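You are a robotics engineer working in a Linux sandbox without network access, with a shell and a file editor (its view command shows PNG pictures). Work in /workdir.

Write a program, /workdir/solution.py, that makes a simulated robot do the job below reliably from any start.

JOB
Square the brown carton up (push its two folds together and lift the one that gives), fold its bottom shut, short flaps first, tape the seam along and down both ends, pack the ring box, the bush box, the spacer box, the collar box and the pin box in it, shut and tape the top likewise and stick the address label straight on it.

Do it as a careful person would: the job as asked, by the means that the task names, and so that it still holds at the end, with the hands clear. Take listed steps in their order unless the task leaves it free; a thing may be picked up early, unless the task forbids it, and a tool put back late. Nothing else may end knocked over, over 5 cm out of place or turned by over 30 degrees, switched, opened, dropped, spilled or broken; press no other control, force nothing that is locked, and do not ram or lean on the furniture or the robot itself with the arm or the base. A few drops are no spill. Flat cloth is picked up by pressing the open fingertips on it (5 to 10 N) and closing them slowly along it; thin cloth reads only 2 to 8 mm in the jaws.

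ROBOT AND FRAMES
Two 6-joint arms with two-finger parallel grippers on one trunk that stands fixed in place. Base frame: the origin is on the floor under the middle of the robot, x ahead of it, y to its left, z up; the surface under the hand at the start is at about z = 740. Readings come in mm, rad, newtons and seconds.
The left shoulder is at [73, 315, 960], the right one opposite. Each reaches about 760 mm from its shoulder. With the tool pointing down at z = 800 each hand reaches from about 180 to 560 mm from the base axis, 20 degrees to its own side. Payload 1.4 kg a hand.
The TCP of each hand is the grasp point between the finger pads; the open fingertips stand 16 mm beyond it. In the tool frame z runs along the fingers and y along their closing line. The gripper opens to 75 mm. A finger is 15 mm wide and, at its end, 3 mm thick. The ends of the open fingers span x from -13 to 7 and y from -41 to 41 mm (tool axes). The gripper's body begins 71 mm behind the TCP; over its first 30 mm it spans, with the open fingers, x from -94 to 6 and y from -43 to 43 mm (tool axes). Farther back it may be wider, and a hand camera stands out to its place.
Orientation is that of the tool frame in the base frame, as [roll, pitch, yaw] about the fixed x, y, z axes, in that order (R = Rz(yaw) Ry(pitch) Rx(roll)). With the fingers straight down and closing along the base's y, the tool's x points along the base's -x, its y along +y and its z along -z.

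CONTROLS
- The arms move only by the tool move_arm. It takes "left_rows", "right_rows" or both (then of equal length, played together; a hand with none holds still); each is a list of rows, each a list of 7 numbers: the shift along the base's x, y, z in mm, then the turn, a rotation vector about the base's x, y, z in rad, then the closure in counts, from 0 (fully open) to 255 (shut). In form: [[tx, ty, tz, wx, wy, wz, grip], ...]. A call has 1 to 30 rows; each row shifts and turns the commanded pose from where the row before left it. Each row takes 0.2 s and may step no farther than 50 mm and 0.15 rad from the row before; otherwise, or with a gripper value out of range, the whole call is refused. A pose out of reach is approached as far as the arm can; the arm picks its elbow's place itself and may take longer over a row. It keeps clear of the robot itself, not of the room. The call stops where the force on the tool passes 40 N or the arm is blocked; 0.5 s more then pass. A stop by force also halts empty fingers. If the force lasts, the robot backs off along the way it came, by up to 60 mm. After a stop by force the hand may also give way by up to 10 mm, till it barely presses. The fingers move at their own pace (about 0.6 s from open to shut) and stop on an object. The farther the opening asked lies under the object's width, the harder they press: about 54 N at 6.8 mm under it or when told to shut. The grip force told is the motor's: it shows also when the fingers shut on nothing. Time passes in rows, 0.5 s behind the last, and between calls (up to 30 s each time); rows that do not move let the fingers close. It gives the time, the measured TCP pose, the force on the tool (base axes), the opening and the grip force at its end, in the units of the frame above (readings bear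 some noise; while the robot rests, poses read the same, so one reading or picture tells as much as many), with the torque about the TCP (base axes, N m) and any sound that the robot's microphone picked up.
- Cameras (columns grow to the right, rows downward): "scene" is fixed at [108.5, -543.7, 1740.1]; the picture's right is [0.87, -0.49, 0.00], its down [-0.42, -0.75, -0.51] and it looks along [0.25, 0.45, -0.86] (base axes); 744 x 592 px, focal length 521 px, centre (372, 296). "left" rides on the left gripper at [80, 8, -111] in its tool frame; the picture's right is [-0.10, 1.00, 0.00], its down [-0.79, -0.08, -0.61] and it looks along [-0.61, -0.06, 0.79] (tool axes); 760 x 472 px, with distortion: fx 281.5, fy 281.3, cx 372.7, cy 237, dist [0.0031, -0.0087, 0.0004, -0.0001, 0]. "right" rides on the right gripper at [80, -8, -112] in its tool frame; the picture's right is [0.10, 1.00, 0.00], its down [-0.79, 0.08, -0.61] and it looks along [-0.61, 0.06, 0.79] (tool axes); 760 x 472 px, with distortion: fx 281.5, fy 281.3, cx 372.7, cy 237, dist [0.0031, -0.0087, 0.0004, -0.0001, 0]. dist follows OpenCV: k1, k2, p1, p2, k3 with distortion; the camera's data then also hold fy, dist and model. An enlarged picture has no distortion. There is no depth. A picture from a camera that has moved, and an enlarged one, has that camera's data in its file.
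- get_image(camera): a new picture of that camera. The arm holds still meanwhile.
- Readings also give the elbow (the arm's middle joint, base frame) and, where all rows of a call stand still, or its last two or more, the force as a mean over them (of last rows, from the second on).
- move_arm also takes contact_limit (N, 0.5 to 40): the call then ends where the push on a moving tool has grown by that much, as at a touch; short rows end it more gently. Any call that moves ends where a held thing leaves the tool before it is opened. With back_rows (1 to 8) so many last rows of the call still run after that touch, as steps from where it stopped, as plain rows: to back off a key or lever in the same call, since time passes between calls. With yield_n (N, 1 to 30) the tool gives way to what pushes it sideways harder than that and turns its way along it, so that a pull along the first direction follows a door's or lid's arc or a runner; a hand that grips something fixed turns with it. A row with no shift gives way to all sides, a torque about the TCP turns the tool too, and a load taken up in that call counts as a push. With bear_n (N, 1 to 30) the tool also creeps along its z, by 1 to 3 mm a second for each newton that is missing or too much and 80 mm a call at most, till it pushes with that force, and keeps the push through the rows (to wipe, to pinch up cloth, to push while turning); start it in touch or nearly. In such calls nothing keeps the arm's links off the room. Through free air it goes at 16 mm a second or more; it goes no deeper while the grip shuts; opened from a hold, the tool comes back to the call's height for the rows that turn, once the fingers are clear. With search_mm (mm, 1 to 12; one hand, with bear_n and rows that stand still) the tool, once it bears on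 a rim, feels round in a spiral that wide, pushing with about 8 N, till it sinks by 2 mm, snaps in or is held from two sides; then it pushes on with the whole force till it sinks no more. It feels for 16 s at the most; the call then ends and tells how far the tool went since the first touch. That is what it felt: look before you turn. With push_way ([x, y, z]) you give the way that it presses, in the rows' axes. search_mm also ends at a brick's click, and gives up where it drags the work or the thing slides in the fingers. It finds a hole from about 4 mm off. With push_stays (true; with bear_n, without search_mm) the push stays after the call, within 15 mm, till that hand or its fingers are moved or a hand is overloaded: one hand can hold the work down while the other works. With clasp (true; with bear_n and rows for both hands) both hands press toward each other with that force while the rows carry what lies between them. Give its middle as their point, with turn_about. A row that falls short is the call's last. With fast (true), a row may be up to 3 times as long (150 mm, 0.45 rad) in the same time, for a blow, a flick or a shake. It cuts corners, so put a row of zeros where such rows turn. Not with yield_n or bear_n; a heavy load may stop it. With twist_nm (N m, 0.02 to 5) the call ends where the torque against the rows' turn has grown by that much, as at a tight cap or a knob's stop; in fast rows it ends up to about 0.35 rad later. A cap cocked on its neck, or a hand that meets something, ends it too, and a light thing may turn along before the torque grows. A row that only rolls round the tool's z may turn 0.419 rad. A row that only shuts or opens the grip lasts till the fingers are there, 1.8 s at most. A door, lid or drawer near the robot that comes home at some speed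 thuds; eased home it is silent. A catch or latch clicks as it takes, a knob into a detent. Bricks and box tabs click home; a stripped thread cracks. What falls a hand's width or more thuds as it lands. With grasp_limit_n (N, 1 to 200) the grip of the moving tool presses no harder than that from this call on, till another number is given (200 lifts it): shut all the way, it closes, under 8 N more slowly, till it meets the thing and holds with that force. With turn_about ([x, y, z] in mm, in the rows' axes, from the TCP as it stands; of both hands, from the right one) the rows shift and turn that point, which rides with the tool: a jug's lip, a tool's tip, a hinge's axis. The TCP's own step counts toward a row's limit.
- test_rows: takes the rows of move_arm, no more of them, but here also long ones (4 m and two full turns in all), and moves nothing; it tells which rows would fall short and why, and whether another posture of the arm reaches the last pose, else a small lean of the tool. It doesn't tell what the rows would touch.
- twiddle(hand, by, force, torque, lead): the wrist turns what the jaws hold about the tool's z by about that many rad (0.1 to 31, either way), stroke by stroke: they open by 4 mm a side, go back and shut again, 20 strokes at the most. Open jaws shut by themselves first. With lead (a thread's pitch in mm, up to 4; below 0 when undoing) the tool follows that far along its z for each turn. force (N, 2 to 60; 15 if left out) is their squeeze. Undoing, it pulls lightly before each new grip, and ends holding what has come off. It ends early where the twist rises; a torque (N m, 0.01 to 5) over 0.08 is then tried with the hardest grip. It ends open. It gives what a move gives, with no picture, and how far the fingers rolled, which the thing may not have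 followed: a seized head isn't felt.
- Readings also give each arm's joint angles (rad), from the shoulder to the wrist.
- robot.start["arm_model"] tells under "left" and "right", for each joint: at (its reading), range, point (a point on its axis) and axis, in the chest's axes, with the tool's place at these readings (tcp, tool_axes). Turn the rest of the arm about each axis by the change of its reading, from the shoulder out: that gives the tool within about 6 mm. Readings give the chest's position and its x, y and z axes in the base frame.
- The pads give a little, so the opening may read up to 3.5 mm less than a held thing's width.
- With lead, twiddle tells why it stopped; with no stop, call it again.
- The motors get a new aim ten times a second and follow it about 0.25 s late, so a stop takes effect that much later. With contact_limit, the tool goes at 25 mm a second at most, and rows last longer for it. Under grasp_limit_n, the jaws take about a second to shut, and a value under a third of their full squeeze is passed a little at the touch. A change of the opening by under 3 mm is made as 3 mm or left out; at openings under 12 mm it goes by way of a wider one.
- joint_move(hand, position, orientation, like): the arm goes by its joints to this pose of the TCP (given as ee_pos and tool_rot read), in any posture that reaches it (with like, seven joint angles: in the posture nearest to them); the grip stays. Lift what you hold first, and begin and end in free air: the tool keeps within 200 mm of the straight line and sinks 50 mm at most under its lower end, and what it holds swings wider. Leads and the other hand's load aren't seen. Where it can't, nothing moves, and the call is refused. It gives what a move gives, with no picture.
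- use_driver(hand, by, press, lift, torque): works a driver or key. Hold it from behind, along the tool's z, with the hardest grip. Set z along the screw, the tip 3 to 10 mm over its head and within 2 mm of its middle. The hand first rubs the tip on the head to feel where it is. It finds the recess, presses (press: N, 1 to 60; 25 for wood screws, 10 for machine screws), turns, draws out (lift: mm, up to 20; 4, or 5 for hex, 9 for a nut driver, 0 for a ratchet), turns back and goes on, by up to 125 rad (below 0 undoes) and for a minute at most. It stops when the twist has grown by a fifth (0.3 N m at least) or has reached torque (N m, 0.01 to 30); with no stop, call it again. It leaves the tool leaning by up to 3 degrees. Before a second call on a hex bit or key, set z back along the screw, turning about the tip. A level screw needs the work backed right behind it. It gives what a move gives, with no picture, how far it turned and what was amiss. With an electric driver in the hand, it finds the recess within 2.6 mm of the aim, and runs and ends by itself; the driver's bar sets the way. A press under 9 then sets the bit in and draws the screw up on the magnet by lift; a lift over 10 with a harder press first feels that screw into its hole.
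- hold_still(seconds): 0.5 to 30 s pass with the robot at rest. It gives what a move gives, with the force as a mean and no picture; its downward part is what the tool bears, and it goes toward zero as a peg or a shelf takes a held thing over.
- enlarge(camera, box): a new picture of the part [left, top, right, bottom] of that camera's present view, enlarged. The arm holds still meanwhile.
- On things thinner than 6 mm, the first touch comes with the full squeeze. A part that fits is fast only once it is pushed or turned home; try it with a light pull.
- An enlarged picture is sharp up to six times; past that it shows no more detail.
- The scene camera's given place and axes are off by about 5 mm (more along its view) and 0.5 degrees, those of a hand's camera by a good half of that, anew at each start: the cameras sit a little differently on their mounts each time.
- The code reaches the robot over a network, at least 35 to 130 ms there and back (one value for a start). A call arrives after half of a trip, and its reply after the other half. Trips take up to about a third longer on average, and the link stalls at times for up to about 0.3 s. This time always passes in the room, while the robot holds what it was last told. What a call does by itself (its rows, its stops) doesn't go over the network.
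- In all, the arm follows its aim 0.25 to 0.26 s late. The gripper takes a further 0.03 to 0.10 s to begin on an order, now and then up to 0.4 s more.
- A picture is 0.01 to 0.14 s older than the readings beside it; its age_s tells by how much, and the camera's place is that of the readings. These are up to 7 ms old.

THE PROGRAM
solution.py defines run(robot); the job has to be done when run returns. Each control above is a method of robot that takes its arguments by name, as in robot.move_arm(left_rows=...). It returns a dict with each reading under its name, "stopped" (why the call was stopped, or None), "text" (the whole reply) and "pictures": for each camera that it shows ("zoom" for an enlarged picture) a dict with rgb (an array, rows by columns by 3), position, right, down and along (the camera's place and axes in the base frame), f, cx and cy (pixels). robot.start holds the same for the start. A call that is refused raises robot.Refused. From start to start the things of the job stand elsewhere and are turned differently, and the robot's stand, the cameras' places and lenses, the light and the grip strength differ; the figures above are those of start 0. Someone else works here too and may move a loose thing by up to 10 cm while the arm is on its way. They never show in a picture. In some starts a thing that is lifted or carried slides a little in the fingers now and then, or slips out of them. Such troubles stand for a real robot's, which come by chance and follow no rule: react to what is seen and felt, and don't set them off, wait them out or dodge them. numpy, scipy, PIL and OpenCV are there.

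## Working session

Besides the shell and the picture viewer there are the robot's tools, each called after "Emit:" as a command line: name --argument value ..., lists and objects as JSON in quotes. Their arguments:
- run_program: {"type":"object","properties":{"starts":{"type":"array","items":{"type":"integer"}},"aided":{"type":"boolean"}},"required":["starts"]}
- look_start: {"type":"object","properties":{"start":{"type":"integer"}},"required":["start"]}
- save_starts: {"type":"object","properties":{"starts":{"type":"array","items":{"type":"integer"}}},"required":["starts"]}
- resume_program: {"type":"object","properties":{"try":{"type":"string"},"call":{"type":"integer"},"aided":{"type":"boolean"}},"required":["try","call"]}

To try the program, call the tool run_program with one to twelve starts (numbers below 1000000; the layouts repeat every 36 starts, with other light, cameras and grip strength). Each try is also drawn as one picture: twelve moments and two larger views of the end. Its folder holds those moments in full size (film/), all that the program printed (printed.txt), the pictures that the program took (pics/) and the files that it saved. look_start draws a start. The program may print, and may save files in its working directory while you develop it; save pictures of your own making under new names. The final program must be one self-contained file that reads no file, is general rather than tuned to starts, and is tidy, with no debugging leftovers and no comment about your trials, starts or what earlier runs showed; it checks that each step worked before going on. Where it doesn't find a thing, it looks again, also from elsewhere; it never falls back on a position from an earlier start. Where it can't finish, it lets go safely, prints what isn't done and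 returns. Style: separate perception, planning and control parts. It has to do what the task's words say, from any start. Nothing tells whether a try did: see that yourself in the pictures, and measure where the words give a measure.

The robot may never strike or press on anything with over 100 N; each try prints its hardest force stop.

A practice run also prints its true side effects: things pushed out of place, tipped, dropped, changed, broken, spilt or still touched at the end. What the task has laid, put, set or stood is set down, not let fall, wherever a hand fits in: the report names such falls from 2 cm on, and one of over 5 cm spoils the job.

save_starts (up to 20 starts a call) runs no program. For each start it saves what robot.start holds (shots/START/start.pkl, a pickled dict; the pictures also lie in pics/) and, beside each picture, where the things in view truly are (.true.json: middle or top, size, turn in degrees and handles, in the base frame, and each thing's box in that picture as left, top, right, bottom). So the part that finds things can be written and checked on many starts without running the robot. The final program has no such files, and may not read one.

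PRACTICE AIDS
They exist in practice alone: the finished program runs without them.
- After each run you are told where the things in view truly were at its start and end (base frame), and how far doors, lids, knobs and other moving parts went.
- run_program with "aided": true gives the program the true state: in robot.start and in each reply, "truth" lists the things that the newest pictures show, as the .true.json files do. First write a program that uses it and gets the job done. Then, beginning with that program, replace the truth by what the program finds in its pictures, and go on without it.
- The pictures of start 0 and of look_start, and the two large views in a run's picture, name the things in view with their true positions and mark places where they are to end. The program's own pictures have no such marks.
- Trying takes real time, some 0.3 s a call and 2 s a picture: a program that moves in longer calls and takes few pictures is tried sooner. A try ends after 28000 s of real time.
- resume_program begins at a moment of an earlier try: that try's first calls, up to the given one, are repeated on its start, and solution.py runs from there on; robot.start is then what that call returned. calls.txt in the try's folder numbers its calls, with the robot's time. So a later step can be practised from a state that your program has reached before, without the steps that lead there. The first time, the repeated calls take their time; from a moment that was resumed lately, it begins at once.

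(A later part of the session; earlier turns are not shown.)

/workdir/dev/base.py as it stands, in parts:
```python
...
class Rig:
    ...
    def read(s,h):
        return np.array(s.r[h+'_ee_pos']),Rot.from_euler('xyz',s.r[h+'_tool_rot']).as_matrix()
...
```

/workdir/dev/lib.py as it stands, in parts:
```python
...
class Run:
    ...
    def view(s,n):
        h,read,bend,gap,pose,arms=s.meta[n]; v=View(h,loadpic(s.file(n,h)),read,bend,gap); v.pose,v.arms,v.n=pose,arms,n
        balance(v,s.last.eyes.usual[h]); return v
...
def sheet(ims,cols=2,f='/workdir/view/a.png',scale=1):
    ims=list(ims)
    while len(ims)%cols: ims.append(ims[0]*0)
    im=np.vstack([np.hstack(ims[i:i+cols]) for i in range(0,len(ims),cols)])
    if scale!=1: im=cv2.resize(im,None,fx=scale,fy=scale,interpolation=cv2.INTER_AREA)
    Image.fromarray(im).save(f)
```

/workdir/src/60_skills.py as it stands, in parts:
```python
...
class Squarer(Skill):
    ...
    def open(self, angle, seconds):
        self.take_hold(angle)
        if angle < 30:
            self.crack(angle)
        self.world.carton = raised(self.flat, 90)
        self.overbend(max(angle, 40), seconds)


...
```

Emit:
run_program --starts '[100,105,103,92,134,137,144,119]' --aided true

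```text
start 100: the program ran to its end; ended at 1800 s after 985 calls; force stops 0; side effects: none; picture: runs/099_start100/film.png
truly, at the start (base frame, mm): brown carton middle [425.0, 85.0, 742.0], turned -90.0 degrees; ring box middle [310.0, 284.0, 760.0], turned 124.0 degrees; brown carton inside top [380.0, 85.0, 828.0], turned -90.0 degrees; bush box middle [301.0, 379.0, 757.0], turned -83.0 degrees; spacer box middle [485.0, 263.0, 755.0], turned 129.0 degrees; collar box middle [477.0, 414.0, 756.0], turned 0.0 degrees; pin box middle [359.0, -494.0, 754.0], turned -22.0 degrees; address label middle [575.0, 330.0, 815.0], turned -90.0 degrees; brown carton back bottom flap middle [331.0, -85.0, 752.0], turned to 0.0 degrees (shut 90.0, open 0.0); brown carton right bottom flap middle [335.0, -120.0, 745.0], turned to -0.0 degrees (shut 90.0, open 0.0); brown carton front bottom flap middle [331.0, 85.0, 742.0], turned to 0.0 degrees (shut 90.0, open 0.0); brown carton back wall middle [425.0, -85.0, 752.0], turned to 178.0 degrees (shut 90.0, open 0.0); brown carton left bottom flap middle [335.0, 120.0, 749.0], turned to 0.0 degrees (shut 90.0, open 0.0); brown carton right wall middle [425.0, -120.0, 745.0], turned to 2.0 degrees (shut 90.0, open 0.0); brown carton left wall middle [425.0, 120.0, 749.0], turned to 2.0 degrees (shut 90.0, open 0.0); brown carton back top flap middle [519.0, -85.0, 752.0], turned to 0.0 degrees (shut 90.0, open 0.0)
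truly, at the end (base frame, mm): brown carton middle [510.0, -31.0, 792.0], turned -54.0 degrees; address label middle [409.0, -114.0, 845.0], turned -144.0 degrees; twine spool middle [560.0, -520.0, 785.0], turned -90.0 degrees; delivery note pad middle [480.0, 520.0, 746.0], turned -93.0 degrees; red tape gun middle [441.0, -322.0, 769.0], turned 6.0 degrees; label feeder middle [601.0, 330.0, 777.0], turned -90.0 degrees; brown carton right wall middle [513.0, -183.0, 792.0], turned to 88.4 degrees (shut 90.0, open 0.0); brown carton right top flap middle [487.0, -148.0, 838.0], turned to 91.2 degrees (shut 90.0, open 0.0)
truly, parts that move: brown carton back bottom flap turns from 90 (shut) to 0 (open) degrees: 0 at the start, 0 to 90.3 on the way, 90 at the end; brown carton right bottom flap turns from 90 (shut) to 0 (open) degrees: -0 at the start, -0 to 168.9 on the way, 89.7 at the end; brown carton front bottom flap turns from 90 (shut) to 0 (open) degrees: 0 at the start, 0 to 90.3 on the way, 90 at the end; brown carton back wall turns from 90 (shut) to 0 (open) degrees: 178 at the start, 45 to 178 on the way, 91.6 at the end; brown carton left bottom flap turns from 90 (shut) to 0 (open) degrees: 0 at the start, 0 to 169.6 on the way, 89.7 at the end; brown carton right wall turns from 90 (shut) to 0 (open) degrees: 2 at the start, 2 to 135 on the way, 88.4 at the end; brown carton left wall turns from 90 (shut) to 0 (open) degrees: 2 at the start, 2 to 135 on the way, 88.4 at the end; brown carton back top flap turns from 90 (shut) to 0 (open) degrees: 0 at the start, -0.2 to 90.3 on the way, 90.2 at the end
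tape the bottom: the tape gun has shifted in the fingers
tape the bottom: the tape snapped on the way
tape the bottom: the tape does not take
All done.

start 105: the program ran to its end; ended at 1972 s after 1103 calls; force stops 1, the hardest at 40 N; side effects: none; picture: runs/099_start105/film.png
truly, at the start (base frame, mm): brown carton middle [520.0, 125.0, 742.0], turned -74.0 degrees; ring box middle [510.0, 339.0, 760.0], turned -72.0 degrees; brown carton inside top [477.0, 113.0, 828.0], turned -74.0 degrees; bush box middle [410.0, 312.0, 757.0], turned 179.0 degrees; spacer box middle [481.0, 554.0, 755.0], turned 120.0 degrees; collar box middle [621.0, 436.0, 756.0], turned -43.0 degrees; pin box middle [579.0, -390.0, 754.0], turned 79.0 degrees; address label middle [715.0, 380.0, 815.0], turned -89.0 degrees; brown carton front bottom flap middle [430.0, 99.0, 742.0], turned to 0.0 degrees (shut 90.0, open 0.0); brown carton back bottom flap middle [478.0, -64.0, 752.0], turned to 0.0 degrees (shut 90.0, open 0.0); brown carton left bottom flap middle [424.0, 134.0, 749.0], turned to 0.0 degrees (shut 90.0, open 0.0); brown carton right bottom flap middle [491.0, -97.0, 745.0], turned to -0.0 degrees (shut 90.0, open 0.0); brown carton back wall middle [568.0, -38.0, 752.0], turned to 178.0 degrees (shut 90.0, open 0.0); brown carton left wall middle [510.0, 159.0, 749.0], turned to 2.0 degrees (shut 90.0, open 0.0); brown carton right wall middle [578.0, -71.0, 745.0], turned to 2.0 degrees (shut 90.0, open 0.0); brown carton left top flap middle [596.0, 184.0, 749.0], turned to 0.0 degrees (shut 90.0, open 0.0)
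truly, at the end (base frame, mm): brown carton middle [587.0, -31.0, 792.0], turned -61.0 degrees; address label middle [475.0, -95.0, 845.0], turned -151.0 degrees; delivery note pad middle [630.0, 570.0, 746.0], turned -93.0 degrees; twine spool middle [710.0, -470.0, 785.0], turned -90.0 degrees; red tape gun middle [553.0, -265.0, 769.0], turned 6.0 degrees
truly, parts that move: brown carton front bottom flap turns from 90 (shut) to 0 (open) degrees: 0 at the start, -1.4 to 90.4 on the way, 90 at the end; brown carton back bottom flap turns from 90 (shut) to 0 (open) degrees: 0 at the start, -1.4 to 90.3 on the way, 90 at the end; brown carton left bottom flap turns from 90 (shut) to 0 (open) degrees: 0 at the start, 0 to 167.1 on the way, 89.7 at the end; brown carton right bottom flap turns from 90 (shut) to 0 (open) degrees: -0 at the start, -0.1 to 172 on the way, 89.7 at the end; brown carton back wall turns from 90 (shut) to 0 (open) degrees: 178 at the start, 45 to 178 on the way, 89.3 at the end; brown carton left wall turns from 90 (shut) to 0 (open) degrees: 2 at the start, 2 to 135 on the way, 90.7 at the end; brown carton right wall turns from 90 (shut) to 0 (open) degrees: 2 at the start, 2 to 135 on the way, 90.7 at the end; brown carton left top flap turns from 90 (shut) to 0 (open) degrees: 0 at the start, -124.7 to 100.4 on the way, 89.8 at the end
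square the carton up: stopped in row 2 (right hand): the force on the tool passed its limit at 40 N (the readings are from after the stop); the commanded pose is now the measured one
square the carton up: the carton does not stay square
square the carton up: the carton does not stay square
fold the bottom shut: out of reach
All done.

start 103: the program ran to its end; ended at 1430 s after 796 calls; force stops 1, the hardest at 40 N; side effects: none; picture: runs/099_start103/film.png
truly, at the start (base frame, mm): brown carton middle [480.0, 73.0, 742.0], turned -78.0 degrees; ring box middle [400.0, 257.0, 760.0], turned 168.0 degrees; brown carton inside top [437.0, 64.0, 828.0], turned -78.0 degrees; bush box middle [464.0, 416.0, 757.0], turned 96.0 degrees; spacer box middle [714.0, 169.0, 755.0], turned 31.0 degrees; collar box middle [535.0, 298.0, 756.0], turned -168.0 degrees; pin box middle [448.0, -505.0, 754.0], turned -118.0 degrees; address label middle [654.0, 318.0, 815.0], turned -108.0 degrees; brown carton front bottom flap middle [389.0, 54.0, 742.0], turned to 0.0 degrees (shut 90.0, open 0.0); brown carton back bottom flap middle [424.0, -112.0, 752.0], turned to 0.0 degrees (shut 90.0, open 0.0); brown carton left bottom flap middle [385.0, 89.0, 749.0], turned to 0.0 degrees (shut 90.0, open 0.0); brown carton right bottom flap middle [435.0, -146.0, 745.0], turned to -0.0 degrees (shut 90.0, open 0.0); brown carton left wall middle [473.0, 108.0, 749.0], turned to 2.0 degrees (shut 90.0, open 0.0); brown carton back wall middle [515.0, -93.0, 752.0], turned to 178.0 degrees (shut 90.0, open 0.0); brown carton right wall middle [523.0, -127.0, 745.0], turned to 2.0 degrees (shut 90.0, open 0.0); brown carton front top flap middle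 [572.0, 93.0, 742.0], turned to 0.0 degrees (shut 90.0, open 0.0)
truly, at the end (base frame, mm): brown carton middle [531.0, -42.0, 792.0], turned -63.0 degrees; address label middle [415.0, -101.0, 845.0], turned -154.0 degrees; delivery note pad middle [580.0, 520.0, 746.0], turned -93.0 degrees; red tape gun middle [514.0, -351.0, 769.0], turned 12.0 degrees; twine spool middle [660.0, -520.0, 785.0], turned -90.0 degrees; brown carton right wall middle [508.0, -190.0, 792.0], turned to 90.2 degrees (shut 90.0, open 0.0)
truly, parts that move: brown carton front bottom flap turns from 90 (shut) to 0 (open) degrees: 0 at the start, 0 to 90.3 on the way, 90 at the end; brown carton back bottom flap turns from 90 (shut) to 0 (open) degrees: 0 at the start, 0 to 90.4 on the way, 90 at the end; brown carton left bottom flap turns from 90 (shut) to 0 (open) degrees: 0 at the start, 0 to 169.6 on the way, 89.7 at the end; brown carton right bottom flap turns from 90 (shut) to 0 (open) degrees: -0 at the start, -0 to 169.5 on the way, 89.7 at the end; brown carton left wall turns from 90 (shut) to 0 (open) degrees: 2 at the start, 2 to 135 on the way, 90.2 at the end; brown carton back wall turns from 90 (shut) to 0 (open) degrees: 178 at the start, 45 to 178 on the way, 89.8 at the end; brown carton right wall turns from 90 (shut) to 0 (open) degrees: 2 at the start, 2 to 135 on the way, 90.2 at the end; brown carton front top flap turns from 90 (shut) to 0 (open) degrees: 0 at the start, -1.9 to 90.3 on the way, 90 at the end
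stick the label on: stopped in row 5 (right hand): the force on the tool passed its limit at 40 N (the readings are from after the stop); the commanded pose is now the measured one
All done.

start 92: the program ran to its end; ended at 1600 s after 872 calls; force stops 1, the hardest at 40 N; side effects: none; picture: runs/099_start92/film.png
truly, at the start (base frame, mm): brown carton middle [475.0, 35.0, 742.0], turned -90.0 degrees; ring box middle [414.0, 338.0, 760.0], turned -42.0 degrees; brown carton inside top [430.0, 35.0, 828.0], turned -90.0 degrees; bush box middle [318.0, 325.0, 757.0], turned 21.0 degrees; spacer box middle [679.0, 63.0, 755.0], turned 90.0 degrees; collar box middle [660.0, 167.0, 756.0], turned 77.0 degrees; pin box middle [439.0, -548.0, 754.0], turned 110.0 degrees; address label middle [625.0, 280.0, 815.0], turned -90.0 degrees; brown carton back bottom flap middle [381.0, -135.0, 752.0], turned to 0.0 degrees (shut 90.0, open 0.0); brown carton front bottom flap middle [381.0, 35.0, 742.0], turned to 0.0 degrees (shut 90.0, open 0.0); brown carton left bottom flap middle [385.0, 70.0, 749.0], turned to 0.0 degrees (shut 90.0, open 0.0); brown carton back wall middle [475.0, -135.0, 752.0], turned to 178.0 degrees (shut 90.0, open 0.0); brown carton left wall middle [475.0, 70.0, 749.0], turned to 2.0 degrees (shut 90.0, open 0.0); brown carton back top flap middle [569.0, -135.0, 752.0], turned to 0.0 degrees (shut 90.0, open 0.0); brown carton front top flap middle [569.0, 35.0, 742.0], turned to 0.0 degrees (shut 90.0, open 0.0); brown carton left top flap middle [565.0, 70.0, 749.0], turned to 0.0 degrees (shut 90.0, open 0.0)
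truly, at the end (base frame, mm): brown carton middle [517.0, -47.0, 792.0], turned -59.0 degrees; address label middle [406.0, -114.0, 845.0], turned -149.0 degrees; delivery note pad middle [530.0, 470.0, 746.0], turned -93.0 degrees; twine spool middle [610.0, -570.0, 785.0], turned -90.0 degrees; red tape gun middle [489.0, -371.0, 769.0], turned 4.0 degrees; brown carton right top flap middle [484.0, -161.0, 838.0], turned to 91.4 degrees (shut 90.0, open 0.0); label feeder middle [651.0, 280.0, 777.0], turned -90.0 degrees
truly, parts that move: brown carton back bottom flap turns from 90 (shut) to 0 (open) degrees: 0 at the start, 0 to 90.4 on the way, 90 at the end; brown carton front bottom flap turns from 90 (shut) to 0 (open) degrees: 0 at the start, 0 to 90.3 on the way, 90 at the end; brown carton left bottom flap turns from 90 (shut) to 0 (open) degrees: 0 at the start, 0 to 170.2 on the way, 89.7 at the end; brown carton back wall turns from 90 (shut) to 0 (open) degrees: 178 at the start, 45 to 178 on the way, 90.9 at the end; brown carton left wall turns from 90 (shut) to 0 (open) degrees: 2 at the start, 2 to 135 on the way, 89.1 at the end; brown carton back top flap turns from 90 (shut) to 0 (open) degrees: 0 at the start, -1.5 to 90.4 on the way, 90.1 at the end; brown carton front top flap turns from 90 (shut) to 0 (open) degrees: 0 at the start, -2.5 to 90.3 on the way, 90.1 at the end; brown carton left top flap turns from 90 (shut) to 0 (open) degrees: 0 at the start, -126.1 to 102.5 on the way, 89.8 at the end
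fold the bottom shut: stopped in row 11 (right hand): the force on the tool passed its limit at 40 N (the readings are from after the stop); the commanded pose is now the measured one
tape the bottom: the tape snapped on the way
All done.

start 134: the program ran to its end; ended at 1749 s after 942 calls; force stops 0; side effects: none; picture: runs/099_start134/film.png
truly, at the start (base frame, mm): brown carton middle [409.0, 63.0, 742.0], turned -63.0 degrees; ring box middle [346.0, 312.0, 760.0], turned -103.0 degrees; brown carton inside top [369.0, 42.0, 828.0], turned -63.0 degrees; bush box middle [350.0, 447.0, 757.0], turned -23.0 degrees; spacer box middle [457.0, 296.0, 755.0], turned -164.0 degrees; collar box middle [535.0, 398.0, 756.0], turned 31.0 degrees; pin box middle [446.0, -477.0, 754.0], turned -81.0 degrees; address label middle [624.0, 378.0, 815.0], turned -89.0 degrees; red tape gun middle [503.0, -276.0, 769.0], turned 5.0 degrees; brown carton left wall middle [393.0, 94.0, 749.0], turned to 2.0 degrees (shut 90.0, open 0.0); brown carton left top flap middle [472.0, 135.0, 749.0], turned to 0.0 degrees (shut 90.0, open 0.0); brown carton right bottom flap middle [423.0, -161.0, 745.0], turned to -0.0 degrees (shut 90.0, open 0.0); brown carton left bottom flap middle [313.0, 52.0, 749.0], turned to 0.0 degrees (shut 90.0, open 0.0); brown carton back bottom flap middle [404.0, -131.0, 752.0], turned to 0.0 degrees (shut 90.0, open 0.0); brown carton front top flap middle [492.0, 106.0, 742.0], turned to 0.0 degrees (shut 90.0, open 0.0); brown carton front bottom flap middle [325.0, 19.0, 742.0], turned to 0.0 degrees (shut 90.0, open 0.0)
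truly, at the end (base frame, mm): brown carton middle [502.0, -35.0, 792.0], turned -54.0 degrees; address label middle [398.0, -112.0, 846.0], turned -145.0 degrees; delivery note pad middle [530.0, 520.0, 746.0], turned -93.0 degrees; twine spool middle [610.0, -520.0, 785.0], turned -90.0 degrees; red tape gun middle [494.0, -280.0, 769.0], turned 5.0 degrees; label feeder middle [650.0, 378.0, 777.0], turned -89.0 degrees
truly, parts that move: brown carton left wall turns from 90 (shut) to 0 (open) degrees: 2 at the start, 2 to 135 on the way, 91.5 at the end; brown carton left top flap turns from 90 (shut) to 0 (open) degrees: 0 at the start, -123.7 to 98.1 on the way, 89.9 at the end; brown carton right bottom flap turns from 90 (shut) to 0 (open) degrees: -0 at the start, -0 to 169.4 on the way, 89.7 at the end; brown carton left bottom flap turns from 90 (shut) to 0 (open) degrees: 0 at the start, 0 to 169.2 on the way, 89.7 at the end; brown carton back bottom flap turns from 90 (shut) to 0 (open) degrees: 0 at the start, -0.4 to 90.4 on the way, 90 at the end; brown carton front top flap turns from 90 (shut) to 0 (open) degrees: 0 at the start, -0.6 to 90.3 on the way, 90.1 at the end; brown carton front bottom flap turns from 90 (shut) to 0 (open) degrees: 0 at the start, -0.5 to 90.3 on the way, 90 at the end; brown carton back top flap turns from 90 (shut) to 0 (open) degrees: 0 at the start, -1.2 to 90.5 on the way, 90.1 at the end
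tape the top: the tape snapped on the way
All done.

start 137: the program ran to its end; ended at 1327 s after 739 calls; force stops 0; side effects: none; picture: runs/099_start137/film.png
truly, at the start (base frame, mm): brown carton middle [408.0, 29.0, 742.0], turned -87.0 degrees; ring box middle [353.0, 439.0, 760.0], turned 176.0 degrees; brown carton inside top [364.0, 26.0, 828.0], turned -87.0 degrees; bush box middle [383.0, 333.0, 757.0], turned 4.0 degrees; spacer box middle [439.0, 219.0, 755.0], turned 33.0 degrees; collar box middle [533.0, 323.0, 756.0], turned -66.0 degrees; pin box middle [363.0, -499.0, 754.0], turned 73.0 degrees; address label middle [627.0, 272.0, 815.0], turned -91.0 degrees; brown carton back bottom flap middle [325.0, -146.0, 752.0], turned to 0.0 degrees (shut 90.0, open 0.0); brown carton back wall middle [418.0, -141.0, 752.0], turned to 178.0 degrees (shut 90.0, open 0.0); brown carton front bottom flap middle [315.0, 23.0, 742.0], turned to 0.0 degrees (shut 90.0, open 0.0); brown carton left bottom flap middle [317.0, 59.0, 749.0], turned to 0.0 degrees (shut 90.0, open 0.0); brown carton left wall middle [406.0, 64.0, 749.0], turned to 2.0 degrees (shut 90.0, open 0.0); brown carton back top flap middle [512.0, -135.0, 752.0], turned to 0.0 degrees (shut 90.0, open 0.0); brown carton front top flap middle [502.0, 34.0, 742.0], turned to 0.0 degrees (shut 90.0, open 0.0); brown carton left top flap middle [496.0, 69.0, 749.0], turned to 0.0 degrees (shut 90.0, open 0.0)
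truly, at the end (base frame, mm): brown carton middle [504.0, -36.0, 792.0], turned -53.0 degrees; pin box middle [441.0, -101.0, 760.0], turned 37.0 degrees; address label middle [627.0, 272.0, 815.0], turned -91.0 degrees; brown carton back top flap middle [391.0, -119.0, 870.0], turned to 52.2 degrees (shut 90.0, open 0.0); brown carton front top flap middle [476.0, -57.0, 869.0], turned to 53.3 degrees (shut 90.0, open 0.0); brown carton right top flap middle [481.0, -151.0, 838.0], turned to 91.7 degrees (shut 90.0, open 0.0); brown carton left top flap middle [386.0, -25.0, 841.0], turned to 87.8 degrees (shut 90.0, open 0.0); brown carton back wall middle [364.0, -139.0, 792.0], turned to 89.6 degrees (shut 90.0, open 0.0); brown carton right wall middle [506.0, -185.0, 792.0], turned to 90.4 degrees (shut 90.0, open 0.0); brown carton left wall middle [361.0, 10.0, 792.0], turned to 90.4 degrees (shut 90.0, open 0.0); brown carton right bottom flap middle [481.0, -151.0, 745.0], turned to 89.7 degrees (shut 90.0, open 0.0)
truly, parts that move: brown carton back bottom flap turns from 90 (shut) to 0 (open) degrees: 0 at the start, 0 to 90.4 on the way, 90 at the end; brown carton back wall turns from 90 (shut) to 0 (open) degrees: 178 at the start, 45 to 178 on the way, 89.6 at the end; brown carton front bottom flap turns from 90 (shut) to 0 (open) degrees: 0 at the start, 0 to 90.3 on the way, 90 at the end; brown carton left bottom flap turns from 90 (shut) to 0 (open) degrees: 0 at the start, 0 to 169.1 on the way, 89.7 at the end; brown carton left wall turns from 90 (shut) to 0 (open) degrees: 2 at the start, 2 to 135 on the way, 90.4 at the end; brown carton back top flap turns from 90 (shut) to 0 (open) degrees: 0 at the start, -0.5 to 90.4 on the way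, 52.2 at the end; brown carton front top flap turns from 90 (shut) to 0 (open) degrees: 0 at the start, 0 to 90.3 on the way, 53.3 at the end; brown carton left top flap turns from 90 (shut) to 0 (open) degrees: 0 at the start, -122.8 to 101.8 on the way, 87.8 at the end
make room: stopped in row 5 (left hand): the held thing left the tool; the commanded pose is now the measured one
pack the spacer box: stopped in row 5 (left hand): the held thing left the tool; the commanded pose is now the measured one
tape the top: stopped in row 11 (right hand): the held thing left the tool; the commanded pose is now the measured one
tape the top: the tape gun is not to be seen
tape the top: the tape gun is out of reach
tape the top: the tape gun is out of reach
tape the top: the tape gun is out of reach
.py", line 3385, in g
    r=f(s,*a,**k)
  File "solution.py", line 2110, in move
    return self.send(self.commands(*arguments, **routes))
           ~~~~~~~~~^^^^^^^^^^^^^^^^^^^^^^^^^^^^^^^^^^^^^
  File "solution.py", line 3494, in send
    if not D.film: return _send(s,commands,**o)
                          ~~~~~^^^^^^^^^^^^^^^^
  File "solution.py", line 2093, in send
    self.call('move_arm', **{name: part[first:first + CALL_ROWS] for name, part in rows.items()}, **options)
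    ~~~~~~~~~^^^^^^^^^^^^^^^^^^^^^^^^^^^^^^^^^^^^^^^^^^^^^^^^^^^^^^^^^^^^^^^^^^^^^^^^^^^^^^^^^^^^^^^^^^^^^^^
  File "solution.py", line 3386, in g
    if after: after(s,r,*a,**k)
              ~~~~~^^^^^^^^^^^^
  File "solution.py", line 3400, in called
    if D.t-D.t0>CAP or D.troubles>MAXT: raise RuntimeError('dev cap')
                                        ^^^^^^^^^^^^^^^^^^^^^^^^^^^^^
RuntimeError: dev cap

start 144: the program ran to its end; ended at 1055 s after 576 calls; force stops 0; side effects: none; picture: runs/099_start144/film.png
truly, at the start (base frame, mm): brown carton middle [436.0, 46.0, 742.0], turned -91.0 degrees; ring box middle [445.0, 283.0, 760.0], turned -51.0 degrees; brown carton inside top [391.0, 47.0, 828.0], turned -91.0 degrees; bush box middle [304.0, 273.0, 757.0], turned 76.0 degrees; spacer box middle [423.0, 403.0, 755.0], turned -173.0 degrees; collar box middle [344.0, 436.0, 756.0], turned -77.0 degrees; pin box middle [389.0, -514.0, 754.0], turned -132.0 degrees; address label middle [550.0, 335.0, 815.0], turned -90.0 degrees; red tape gun middle [451.0, -323.0, 769.0], turned -11.0 degrees; delivery note pad middle [480.0, 520.0, 746.0], turned -93.0 degrees; brown carton right bottom flap middle [343.0, -158.0, 745.0], turned to -0.0 degrees (shut 90.0, open 0.0); twine spool middle [560.0, -520.0, 785.0], turned -90.0 degrees; brown carton back bottom flap middle [340.0, -123.0, 752.0], turned to 0.0 degrees (shut 90.0, open 0.0); brown carton right wall middle [433.0, -159.0, 745.0], turned to 2.0 degrees (shut 90.0, open 0.0); brown carton back wall middle [434.0, -124.0, 752.0], turned to 178.0 degrees (shut 90.0, open 0.0); brown carton back top flap middle [527.0, -125.0, 752.0], turned to 0.0 degrees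 (shut 90.0, open 0.0)
truly, at the end (base frame, mm): brown carton middle [481.0, -6.0, 792.0], turned -90.0 degrees; ring box middle [363.0, 66.0, 767.0], turned -180.0 degrees; brown carton inside top [394.0, -6.0, 748.0], turned -90.0 degrees; bush box middle [306.0, 546.0, 764.0], turned 65.0 degrees; spacer box middle [423.0, 403.0, 755.0], turned -173.0 degrees; collar box middle [344.0, 432.0, 756.0], turned -78.0 degrees; address label middle [550.0, 335.0, 815.0], turned -90.0 degrees; delivery note pad middle [487.0, 521.0, 746.0], turned -93.0 degrees; red tape gun middle [351.0, -520.0, 769.0], turned -100.0 degrees; twine spool middle [560.0, -520.0, 785.0], turned -90.0 degrees; label feeder middle [576.0, 335.0, 777.0], turned -90.0 degrees; brown carton left top flap middle [394.0, 156.0, 857.0], turned to -64.8 degrees (shut 90.0, open 0.0); brown carton right top flap middle [394.0, -167.0, 855.0], turned to -68.4 degrees (shut 90.0, open 0.0); brown carton left wall middle [394.0, 117.0, 792.0], turned to 90.7 degrees (shut 90.0, open 0.0)
truly, parts that move: brown carton right bottom flap turns from 90 (shut) to 0 (open) degrees: -0 at the start, -0 to 169.5 on the way, 90 at the end; brown carton back bottom flap turns from 90 (shut) to 0 (open) degrees: 0 at the start, -1.4 to 90.4 on the way, 90.1 at the end; brown carton right wall turns from 90 (shut) to 0 (open) degrees: 2 at the start, 2 to 92.3 on the way, 90.7 at the end; brown carton back wall turns from 90 (shut) to 0 (open) degrees: 178 at the start, 45 to 178 on the way, 89.3 at the end; brown carton back top flap turns from 90 (shut) to 0 (open) degrees: 0 at the start, -0.4 to 1.9 on the way, 0.5 at the end; brown carton left bottom flap turns from 90 (shut) to 0 (open) degrees: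 0 at the start, 0 to 169.7 on the way, 89.9 at the end; brown carton front bottom flap turns from 90 (shut) to 0 (open) degrees: 0 at the start, -1.5 to 90.4 on the way, 90.2 at the end; brown carton left wall turns from 90 (shut) to 0 (open) degrees: 2 at the start, 2 to 135 on the way, 90.7 at the end
pack the bush box: stopped in row 6 (left hand): the held thing left the tool; the commanded pose is now the measured one
pack the bush box: the grasp missed
pack the bush box: the grasp missed
pack the bush box: the grasp missed
pack the bush box: the grasp missed
pack the bush box: the grasp missed
FAILED pack the bush box

start 119: the program ran to its end; ended at 1621 s after 872 calls; force stops 0; side effects: none; picture: runs/099_start119/film.png
truly, at the start (base frame, mm): brown carton middle [485.0, 87.0, 742.0], turned -95.0 degrees; ring box middle [343.0, 272.0, 760.0], turned -170.0 degrees; brown carton inside top [441.0, 91.0, 828.0], turned -95.0 degrees; bush box middle [356.0, 483.0, 757.0], turned -47.0 degrees; spacer box middle [665.0, 151.0, 755.0], turned -99.0 degrees; collar box middle [472.0, 352.0, 756.0], turned 52.0 degrees; pin box middle [437.0, -425.0, 754.0], turned -70.0 degrees; address label middle [628.0, 357.0, 815.0], turned -101.0 degrees; brown carton back bottom flap middle [376.0, -74.0, 752.0], turned to 0.0 degrees (shut 90.0, open 0.0); brown carton right bottom flap middle [377.0, -109.0, 745.0], turned to -0.0 degrees (shut 90.0, open 0.0); brown carton front bottom flap middle [392.0, 95.0, 742.0], turned to 0.0 degrees (shut 90.0, open 0.0); brown carton back wall middle [470.0, -82.0, 752.0], turned to 178.0 degrees (shut 90.0, open 0.0); brown carton left bottom flap middle [399.0, 130.0, 749.0],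 turned to 0.0 degrees (shut 90.0, open 0.0); brown carton left wall middle [488.0, 122.0, 749.0], turned to 2.0 degrees (shut 90.0, open 0.0); brown carton back top flap middle [563.0, -91.0, 752.0], turned to 0.0 degrees (shut 90.0, open 0.0); brown carton front top flap middle [579.0, 78.0, 742.0], turned to 0.0 degrees (shut 90.0, open 0.0)
truly, at the end (base frame, mm): brown carton middle [511.0, -77.0, 792.0], turned -67.0 degrees; address label middle [393.0, -122.0, 845.0], turned -157.0 degrees; delivery note pad middle [530.0, 520.0, 746.0], turned -93.0 degrees; twine spool middle [610.0, -520.0, 785.0], turned -90.0 degrees; label feeder middle [653.0, 352.0, 777.0], turned -101.0 degrees; red tape gun middle [523.0, -292.0, 769.0], turned -1.0 degrees
truly, parts that move: brown carton back bottom flap turns from 90 (shut) to 0 (open) degrees: 0 at the start, 0 to 90.5 on the way, 90 at the end; brown carton right bottom flap turns from 90 (shut) to 0 (open) degrees: -0 at the start, -0 to 169.3 on the way, 89.7 at the end; brown carton front bottom flap turns from 90 (shut) to 0 (open) degrees: 0 at the start, 0 to 90.4 on the way, 90 at the end; brown carton back wall turns from 90 (shut) to 0 (open) degrees: 178 at the start, 45 to 178 on the way, 89.4 at the end; brown carton left bottom flap turns from 90 (shut) to 0 (open) degrees: 0 at the start, 0 to 170.1 on the way, 89.7 at the end; brown carton left wall turns from 90 (shut) to 0 (open) degrees: 2 at the start, 2 to 135 on the way, 90.6 at the end; brown carton back top flap turns from 90 (shut) to 0 (open) degrees: 0 at the start, 0 to 90.5 on the way, 90.1 at the end; brown carton front top flap turns from 90 (shut) to 0 (open) degrees: 0 at the start, -0.9 to 90.3 on the way, 90 at the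 end
tape the bottom: the tape gun has shifted in the fingers
tape the top: the tape gun has shifted in the fingers
tape the top: the tape gun has shifted in the fingers
All done.
```

```bash
cd /workdir; sed -n '/== 12/,$p' runs/099_start137/trace.txt | grep -v 'test every' | cut -c1-190 | head -30; echo; sed -n '/== 7/,$p' runs/099_start144/trace.txt | cut -c1-190 | head -24; grep -h -B3 -A6 'left the tool;' runs/099_start137/trace.txt | cut -c1-150 | head -24
```

```text
 594  1050s == 12 tape the top
 594  1050s > carry 
 608  1074s carton [427.4 -89.7  32.3] z 796 up 1.00 shear -1.0 l=91 r=91 n=51 f=48 fit 0.91 moved [-12.6  -4.7  -3.7] err [-1.9  0.2  4.1] | bb=90 lb=90 bt=52 ft=47 lt=88 rt=92 bw=90 lw=90 
 608  1074s > carry 
 622  1098s carton [434.7 -93.4  35.5] z 795 up 1.00 shear -1.2 l=91 r=92 n=51 f=48 fit 0.92 moved [-18.  -13.1  -4.3] err [-1.1  0.6  3.2] | bb=90 lb=90 bt=52 ft=47 lt=88 rt=92 bw=90 lw=90 
 622  1098s > set_flaps
 638  1132s red tape gun [ 382.7 -476.8  769. ] -99
 643  1144s red tape gun [ 382.8 -476.8  769. ] -99
 643  1144s > pick right lean 0 gap 54 [ 382.8 -476.8  769. ]/-99  4.0 [ 382.5 -577.9  769. ]
 651  1159s    gap 21.8
 651  1159s > first_end
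 654  1171s   ! heard: thud
 654  1171s   !! stopped stopped in row 11 (right hand): the held thing left the tool; the commanded pose is now the measured one ('left', array([-0.3,  0.5,  0.4]), array([-2.4, -0.4,  9.2]
 654  1171s PRINT tape the top: stopped in row 11 (right hand): the held thing left the tool; the commanded pose is now the measured one
 654  1171s > recover
 696  1234s PRINT tape the top: the tape gun is not to be seen
 696  1234s > recover
 700  1241s carton [433.4 -93.4  35.9] z 796 up 1.00 shear -0.8 l=91 r=92 n=60 f=55 fit 0.91 moved [-1.2 -0.   0.5] err [-2.9  0.6  4. ] | bb=90 rb=90 bt=52 ft=53 lt=88 rt=92 bw=90 lw=90 rw=
 700  1241s > set_flaps
 710  1263s PRINT tape the top: the tape gun is out of reach
 710  1263s > recover
 714  1269s carton [438.4 -93.9  35.8] z 795 up 1.00 shear -1.5 l=92 r=92 n=48 f=55 fit 0.91 moved [ 5.  -0.5 -0.2] err [2.2 0.  3.1] | bb=90 rb=90 bt=52 ft=53 lt=88 rt=92 bw=90 lw=90 rw=90 
 714  1269s > set_flaps
 724  1293s PRINT tape the top: the tape gun is out of reach
 724  1293s > recover
 728  1298s carton [437.8 -93.6  35.4] z 795 up 1.00 shear -0.8 l=92 r=92 n=47 f=54 fit 0.90 moved [-0.7  0.4 -0.3] err [1.5 0.4 3.1] | bb=90 rb=90 bt=52 ft=53 lt=88 rt=92 bw=90 lw=90 rw=90 
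 728  1298s > set_flaps
 738  1322s PRINT tape the top: the tape gun is out of reach
 738  1322s > recover
 739  1327s PRINT .py", line 3385, in g

 418   782s == 7 pack the bush box
 423   793s bush box [282.4 535.7 757. ] -179 err [2.5 1.8 0. ] 0.1 tilt 0
 423   793s > pick left lean 0 gap 69 [282.4 535.7 757. ]/-179  2.5 [282.4 535.7 757. ]
 431   804s    gap 47.7
 431   804s > pack left lean 0 gap 69  
 432   807s   !! stopped stopped in row 6 (left hand): the held thing left the tool; the commanded pose is now the measured one ('left', array([-1.8, -0.7, -0.8]), array([ -5.7, 189.5, -35.3
 432   807s PRINT pack the bush box: stopped in row 6 (left hand): the held thing left the tool; the commanded pose is now the measured one
 432   807s > recover
 438   813s bush box [366.2 518.1 757. ] 141 err [ 2.1  0.7 -7. ] -16.8 tilt 90
 442   819s carton [388.6  -0.2   0.7] z 794 up 1.00 shear -0.8 l=-67 r=-71 n=-3 f=-4 fit 0.93 moved [-0.1 -0.8  0.2] err [-0.8 -1.7  1.6] | lb=90 bt=0 ft=0 lt=-65 rt=-68 bw=89 lw=91 rw=91 0
 451   842s bush box [369.7 521.2 757. ] 139 err [ 5.7  3.8 -7. ] -18.0 tilt 90
 451   842s > pick left lean 12 gap 62 [369.7 521.2 757. ]/139  2.5 [369.7 521.2 757. ]
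 459   856s PRINT pack the bush box: the grasp missed
 459   856s > recover
 463   862s carton [388.2  -1.2   0.6] z 794 up 1.00 shear -0.7 l=-67 r=-72 n=-3 f=-3 fit 0.93 moved [-0.4 -1.1 -0.1] err [-1.2 -2.8  2.1] | rb=90 bt=0 ft=0 lt=-65 rt=-68 bw=89 lw=91 rw=91 0
 471   877s bush box [369.5 520.3 757. ] 137 err [ 2.5 -0.1 -7. ] 10.1 tilt 90
 471   877s > draw left lean 10 gap 0 [369.5 520.3 757. ]/137 [287.6 543.2 757. ]/139
 483   894s bush box [296.1 548.  757. ] 140 err [ 2.3  2.  -7. ] 19.1 tilt 90
 494   912s bush box [297.8 547.5 757. ] 140 err [ 4.   1.6 -7. ] 18.2 tilt 90
 494   912s > pick left lean 12 gap 69 [297.8 547.5 757. ]/140  2.5 [297.8 547.5 757. ]
 503   928s PRINT pack the bush box: the grasp missed
 503   928s > recover
 507   933s carton [388.6  -0.9   0.2] z 794 up 1.00 shear -0.4 l=-67 r=-72 n=-5 f=3 fit 0.93 moved [ 0.4  0.3 -0.4] err [-0.8 -2.5  2.5] | lb=90 bt=0 ft=0 lt=-65 rt=-68 bw=89 lw=91 rw=91 0.
 516   956s bush box [296.9 549.  757. ] 141 err [ 2.1  2.  -7. ] 44.3 tilt 90
  92   158s > put left lean 0 gap 67 [326. 508. 755.]/-90 14
 104   178s bush box [394.4 325.2 757. ] 93 err [ 4.2 -1.9  0. ] -0.1 tilt 0
 104   178s > pick left lean 0 gap 69 [394.4 325.2 757. ]/93  2.5 [394.4 325.2 757. ]
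 112   189s   !! stopped stopped in row 5 (left hand): the held thing left the tool; the commanded pose is now the measured one ('left', array([ 0.8, 
 112   189s PRINT make room: stopped in row 5 (left hand): the held thing left the tool; the commanded pose is now the measured one
 112   189s > recover
 118   195s bush box [398.9 330.9 757. ] 92 err [ 2.6 -1.1  0. ] -0.6 tilt 0
 123   202s bush box [399.7 330.5 757. ] 93 err [ 3.4 -1.5  0. ] 0.2 tilt 0
 123   202s > pick left lean 0 gap 69 [399.7 330.5 757. ]/93  2.5 [399.7 330.5 757. ]
 128   208s    gap 47.5
 128   208s > put left lean 0 gap 69 [326. 340. 757.]/90 14
--
 460   822s == 8 pack the spacer box
 465   833s spacer box [327.7 511.6 755. ] -91 err [ 5.2 -2.3  0. ] -0.3 tilt 0
 465   833s > pick left lean 0 gap 67 [327.7 511.6 755. ]/-91  2.5 [327.7 511.6 755. ]
 472   843s   !! stopped stopped in row 5 (left hand): the held thing left the tool; the commanded pose is now the measured one ('left', array([-0.1, 
 472   843s PRINT pack the spacer box: stopped in row 5 (left hand): the held thing left the tool; the commanded pose is now the measured one
 472   843s > recover
 478   850s spacer box [332.2 517.1 755. ] -98 err [ 1.7 -0.7  0. ] 0.2 tilt 0
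 482   856s carton [393.4   2.1   0.6] z 794 up 1.00 shear -0.2 l=-62 r=-67 n=-3 f=4 fit 0.91 moved [-0.4  0.9  0.1] err [2.  1.  1.5] | rb=90 bt=0 ft
 487   867s spacer box [335.3 515.3 755. ] -99 err [ 4.8 -2.5  0. ] 0.2 tilt 0
 487   867s > pick left lean 0 gap 67 [335.3 515.3 755. ]/-99  2.5 [335.3 515.3 755. ]
 492   874s    gap 45.5
--
```

```bash
cd /workdir; cat src/24_things.py | sed -n '1,15p;28,89p'; sed -n '/^def still_held/,/^$/p;/^def shows_in/,/^$/p' src/2*.py; sed -n '/^GUN_ROLL/,$p' src/15_shapes.py
```

```text
# =============================================================================
# Perception: the things on the table
# =============================================================================

BOXES = {'ring box': ('blue', (72, 54, 40)), 'bush box': ('yellow', (70, 48, 34)), 'spacer box': ('green', (66, 46, 30)),
         'collar box': ('white', (64, 50, 32)), 'pin box': ('red', (70, 40, 28))}
BENCH = (vec(190, -660), vec(760, 660))        # where things are looked for


def region_around(point, reach):
    return point[:2] - reach, point[:2] + reach


def find_flat(views, region=BENCH):
    """The carton as it lies flat."""
    middle = vec(0, -85, 0)
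    pattern = [(TABLE + 10, 'card', 1.0, patch((-132, -200), (132, 200), 8)), (TABLE + 10, 'card', -1.0, frame_around(137, 205))]

    def frame(place):
        return flat_pose(*place) @ Pose(-middle, np.eye(3))

    place = found(views, pattern, lambda place: flat_solids(frame(place)), np.arange(-60, 61, 2.0), region)
    return None if place is None else find_carton(views, [raised(frame(place), FLAT)], {'shear': 0.5})[0]


def gun_faces(gun):
    """The parts of the gun that show clear edges."""
    return gun_solids(gun)[:3] + [drum(gun, GUN_ROLL, 36, 27)]


def still_held(view, tool, hold):
    """Whether the hand at tool still has the gun near to hold: the gun may slide and turn between the pads."""
    def hub(values):
        return [drum(tool @ (hold @ Pose(vec(values[0], 0, 0), rot_y(values[1]))).inverse(), GUN_ROLL, 37.5, 27)]

    values = fit_edges([view], hub, (0, 0), (8, 10), reaches=(6, 4, 3, 2, 1.5, 1.5), step=3.0)
    inside, outside = (view.project(hub(values)[0].pose.at(ring((0, 0, 27), radius, 60))) for radius in (31, 45))
    red = [likeness(view.tints.at(pixels[view.shows(pixels)]), 'red').mean() for pixels in (inside, outside)]
    return abs(values[0]) < 10 and abs(values[1]) < 6 and red[0] > red[1] + 0.4


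def box_on_table(place, size):
    return Block(flat_pose(*place, TABLE + size[2] / 2), vec(*size) / 2)


def box_ends(half):
    """Points on the coloured ends of a box's top."""
    x, y, z = half
    end = patch((0.58 * x, 3 - y), (x - 3, y - 3), 3)
    return np.vstack([end, -end]) + z * UP


def find_box(views, name, region=BENCH, hiders=()):
    """The box as a block whose x is its longer level side."""
    colour, size = BOXES[name]
    x, y, top = size[0] / 2, size[1] / 2, TABLE + size[2]
    pattern = [(top, colour, 0.8, box_ends((x, y, 0))), (top, colour, -0.5, frame_around(x, y)),
               (top, 'white', 0.35, patch((-0.4 * x, 6 - y), (0.4 * x, y - 6), 3))]
    place = found(views, pattern, lambda place: [box_on_table(place, size)], np.arange(0, 180, 7.5), region, hiders, 0.5, (0, 90))
    return None if place is None else box_on_table(place, size)


def find_gun(views, region=BENCH):
    """The frame of the tape gun as it lies on its side."""
    top = TABLE + GUN_HEIGHT + 26
    pattern = [(top, 'red', 0.4, ring((0, 0, 0), 24, 24)), (top, 'tape', 0.3, ring((0, 0, 0), 45, 36)),
               (top - 10, 'red', 0.4, patch((-54, -4), (54, 4)) - GUN_ROLL)]

    def frame(place):
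        return flat_pose(*place, TABLE + GUN_HEIGHT) @ Pose(-GUN_ROLL, np.eye(3))

    place = found(views, pattern, lambda place: gun_faces(frame(place)), np.arange(-180, 180, 4.0), region, turns=(0, -4, 4, -8, 8))
    return None if place is None else frame(place)


def still_held(view, tool, hold):
    """Whether the hand at tool still has the gun near to hold: the gun may slide and turn between the pads."""
    def hub(values):
        return [drum(tool @ (hold @ Pose(vec(values[0], 0, 0), rot_y(values[1]))).inverse(), GUN_ROLL, 37.5, 27)]

def shows_in(views, carton, name):
    """Whether the views show the colour of the named box within the carton."""
    inside = carton.rim.at(np.vstack([patch((-70, -105), (70, 105), 6) + z * UP for z in (-55, -25)]))
    return np.count_nonzero(colour_at(views, inside, BOXES[name][0], carton.solids()) > 0.4) > 12

GUN_ROLL, ROLLER, ROLLER_RADIUS = vec(131, 26, 0), vec(235, -33, 0), 12.0
GUN_HEIGHT, GUN_WEIGHT, GUN_MIDDLE = 29.0, 4.0, vec(100, 15, 0)


def gun_solids(gun):
    """The tape gun; its frame lies amid the handle, x toward the head, y toward the roll."""
    return [block(gun, (-60, -10, -18), (65, 10, 18)), drum(gun, GUN_ROLL, 54, 27),
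            drum(gun, ROLLER, ROLLER_RADIUS, 28), block(gun, (65, -32, -29), (230, 0, -25)),
            block(gun, (180, -30, -25), (226, -5, 25))]
```

```bash
cd /workdir; cat > /tmp/a.py <<'E'
exec(open('dev/lib.py').read())
R=Run('099_start137'); ns=[n for n in sorted(R.meta) if 654<n<702]
for n in ns:
    t=R.truths[n].get('red tape gun')
    if t: print(n,R.meta[n][0],t)
print(R.calls[654][3], R.calls[653][3]['right'])
g=[n for n in ns if R.truths[n].get('red tape gun')][:3]
R2=Run('099_start144'); print([n for n in sorted(R2.meta) if 432<n<472]); print(R2.truths[438]['bush box']); print(R2.calls[432][3]['left'],R2.calls[431][3]['left'])
sheet([R.view(n).rgb for n in g]+[R2.view(n).rgb for n in (438,451,471)][:6-len(g)],3,scale=0.8)
E
python3 /tmp/a.py
```

```text
{'left': (array([336.7,  43.9, 811.9]), array([334.3,  43.6, 821.1])), 'right': (array([ 613.8, -329.3,  979.1]), array([ 617.3, -344.1, 1040.2]))} (array([ 613.8, -329.3,  979.1]), array([ 495.7, -426.1, 1316.9]))
[438, 441, 442, 448, 451, 462, 463, 468, 471]
{'name': 'bush box', 'centre': [372.0, 511.0, 764.0], 'size': [48.0, 70.0, 34.0], 'yaw': -113.0, 'tilt': 90, 'foot_top_z': [740.0, 788.0]}
(array([391. , 225. , 935.7]), array([385.3, 414.6, 900.5])) (array([282.4, 535.7, 831. ]), array([282.5, 534.4, 831.4]))
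```

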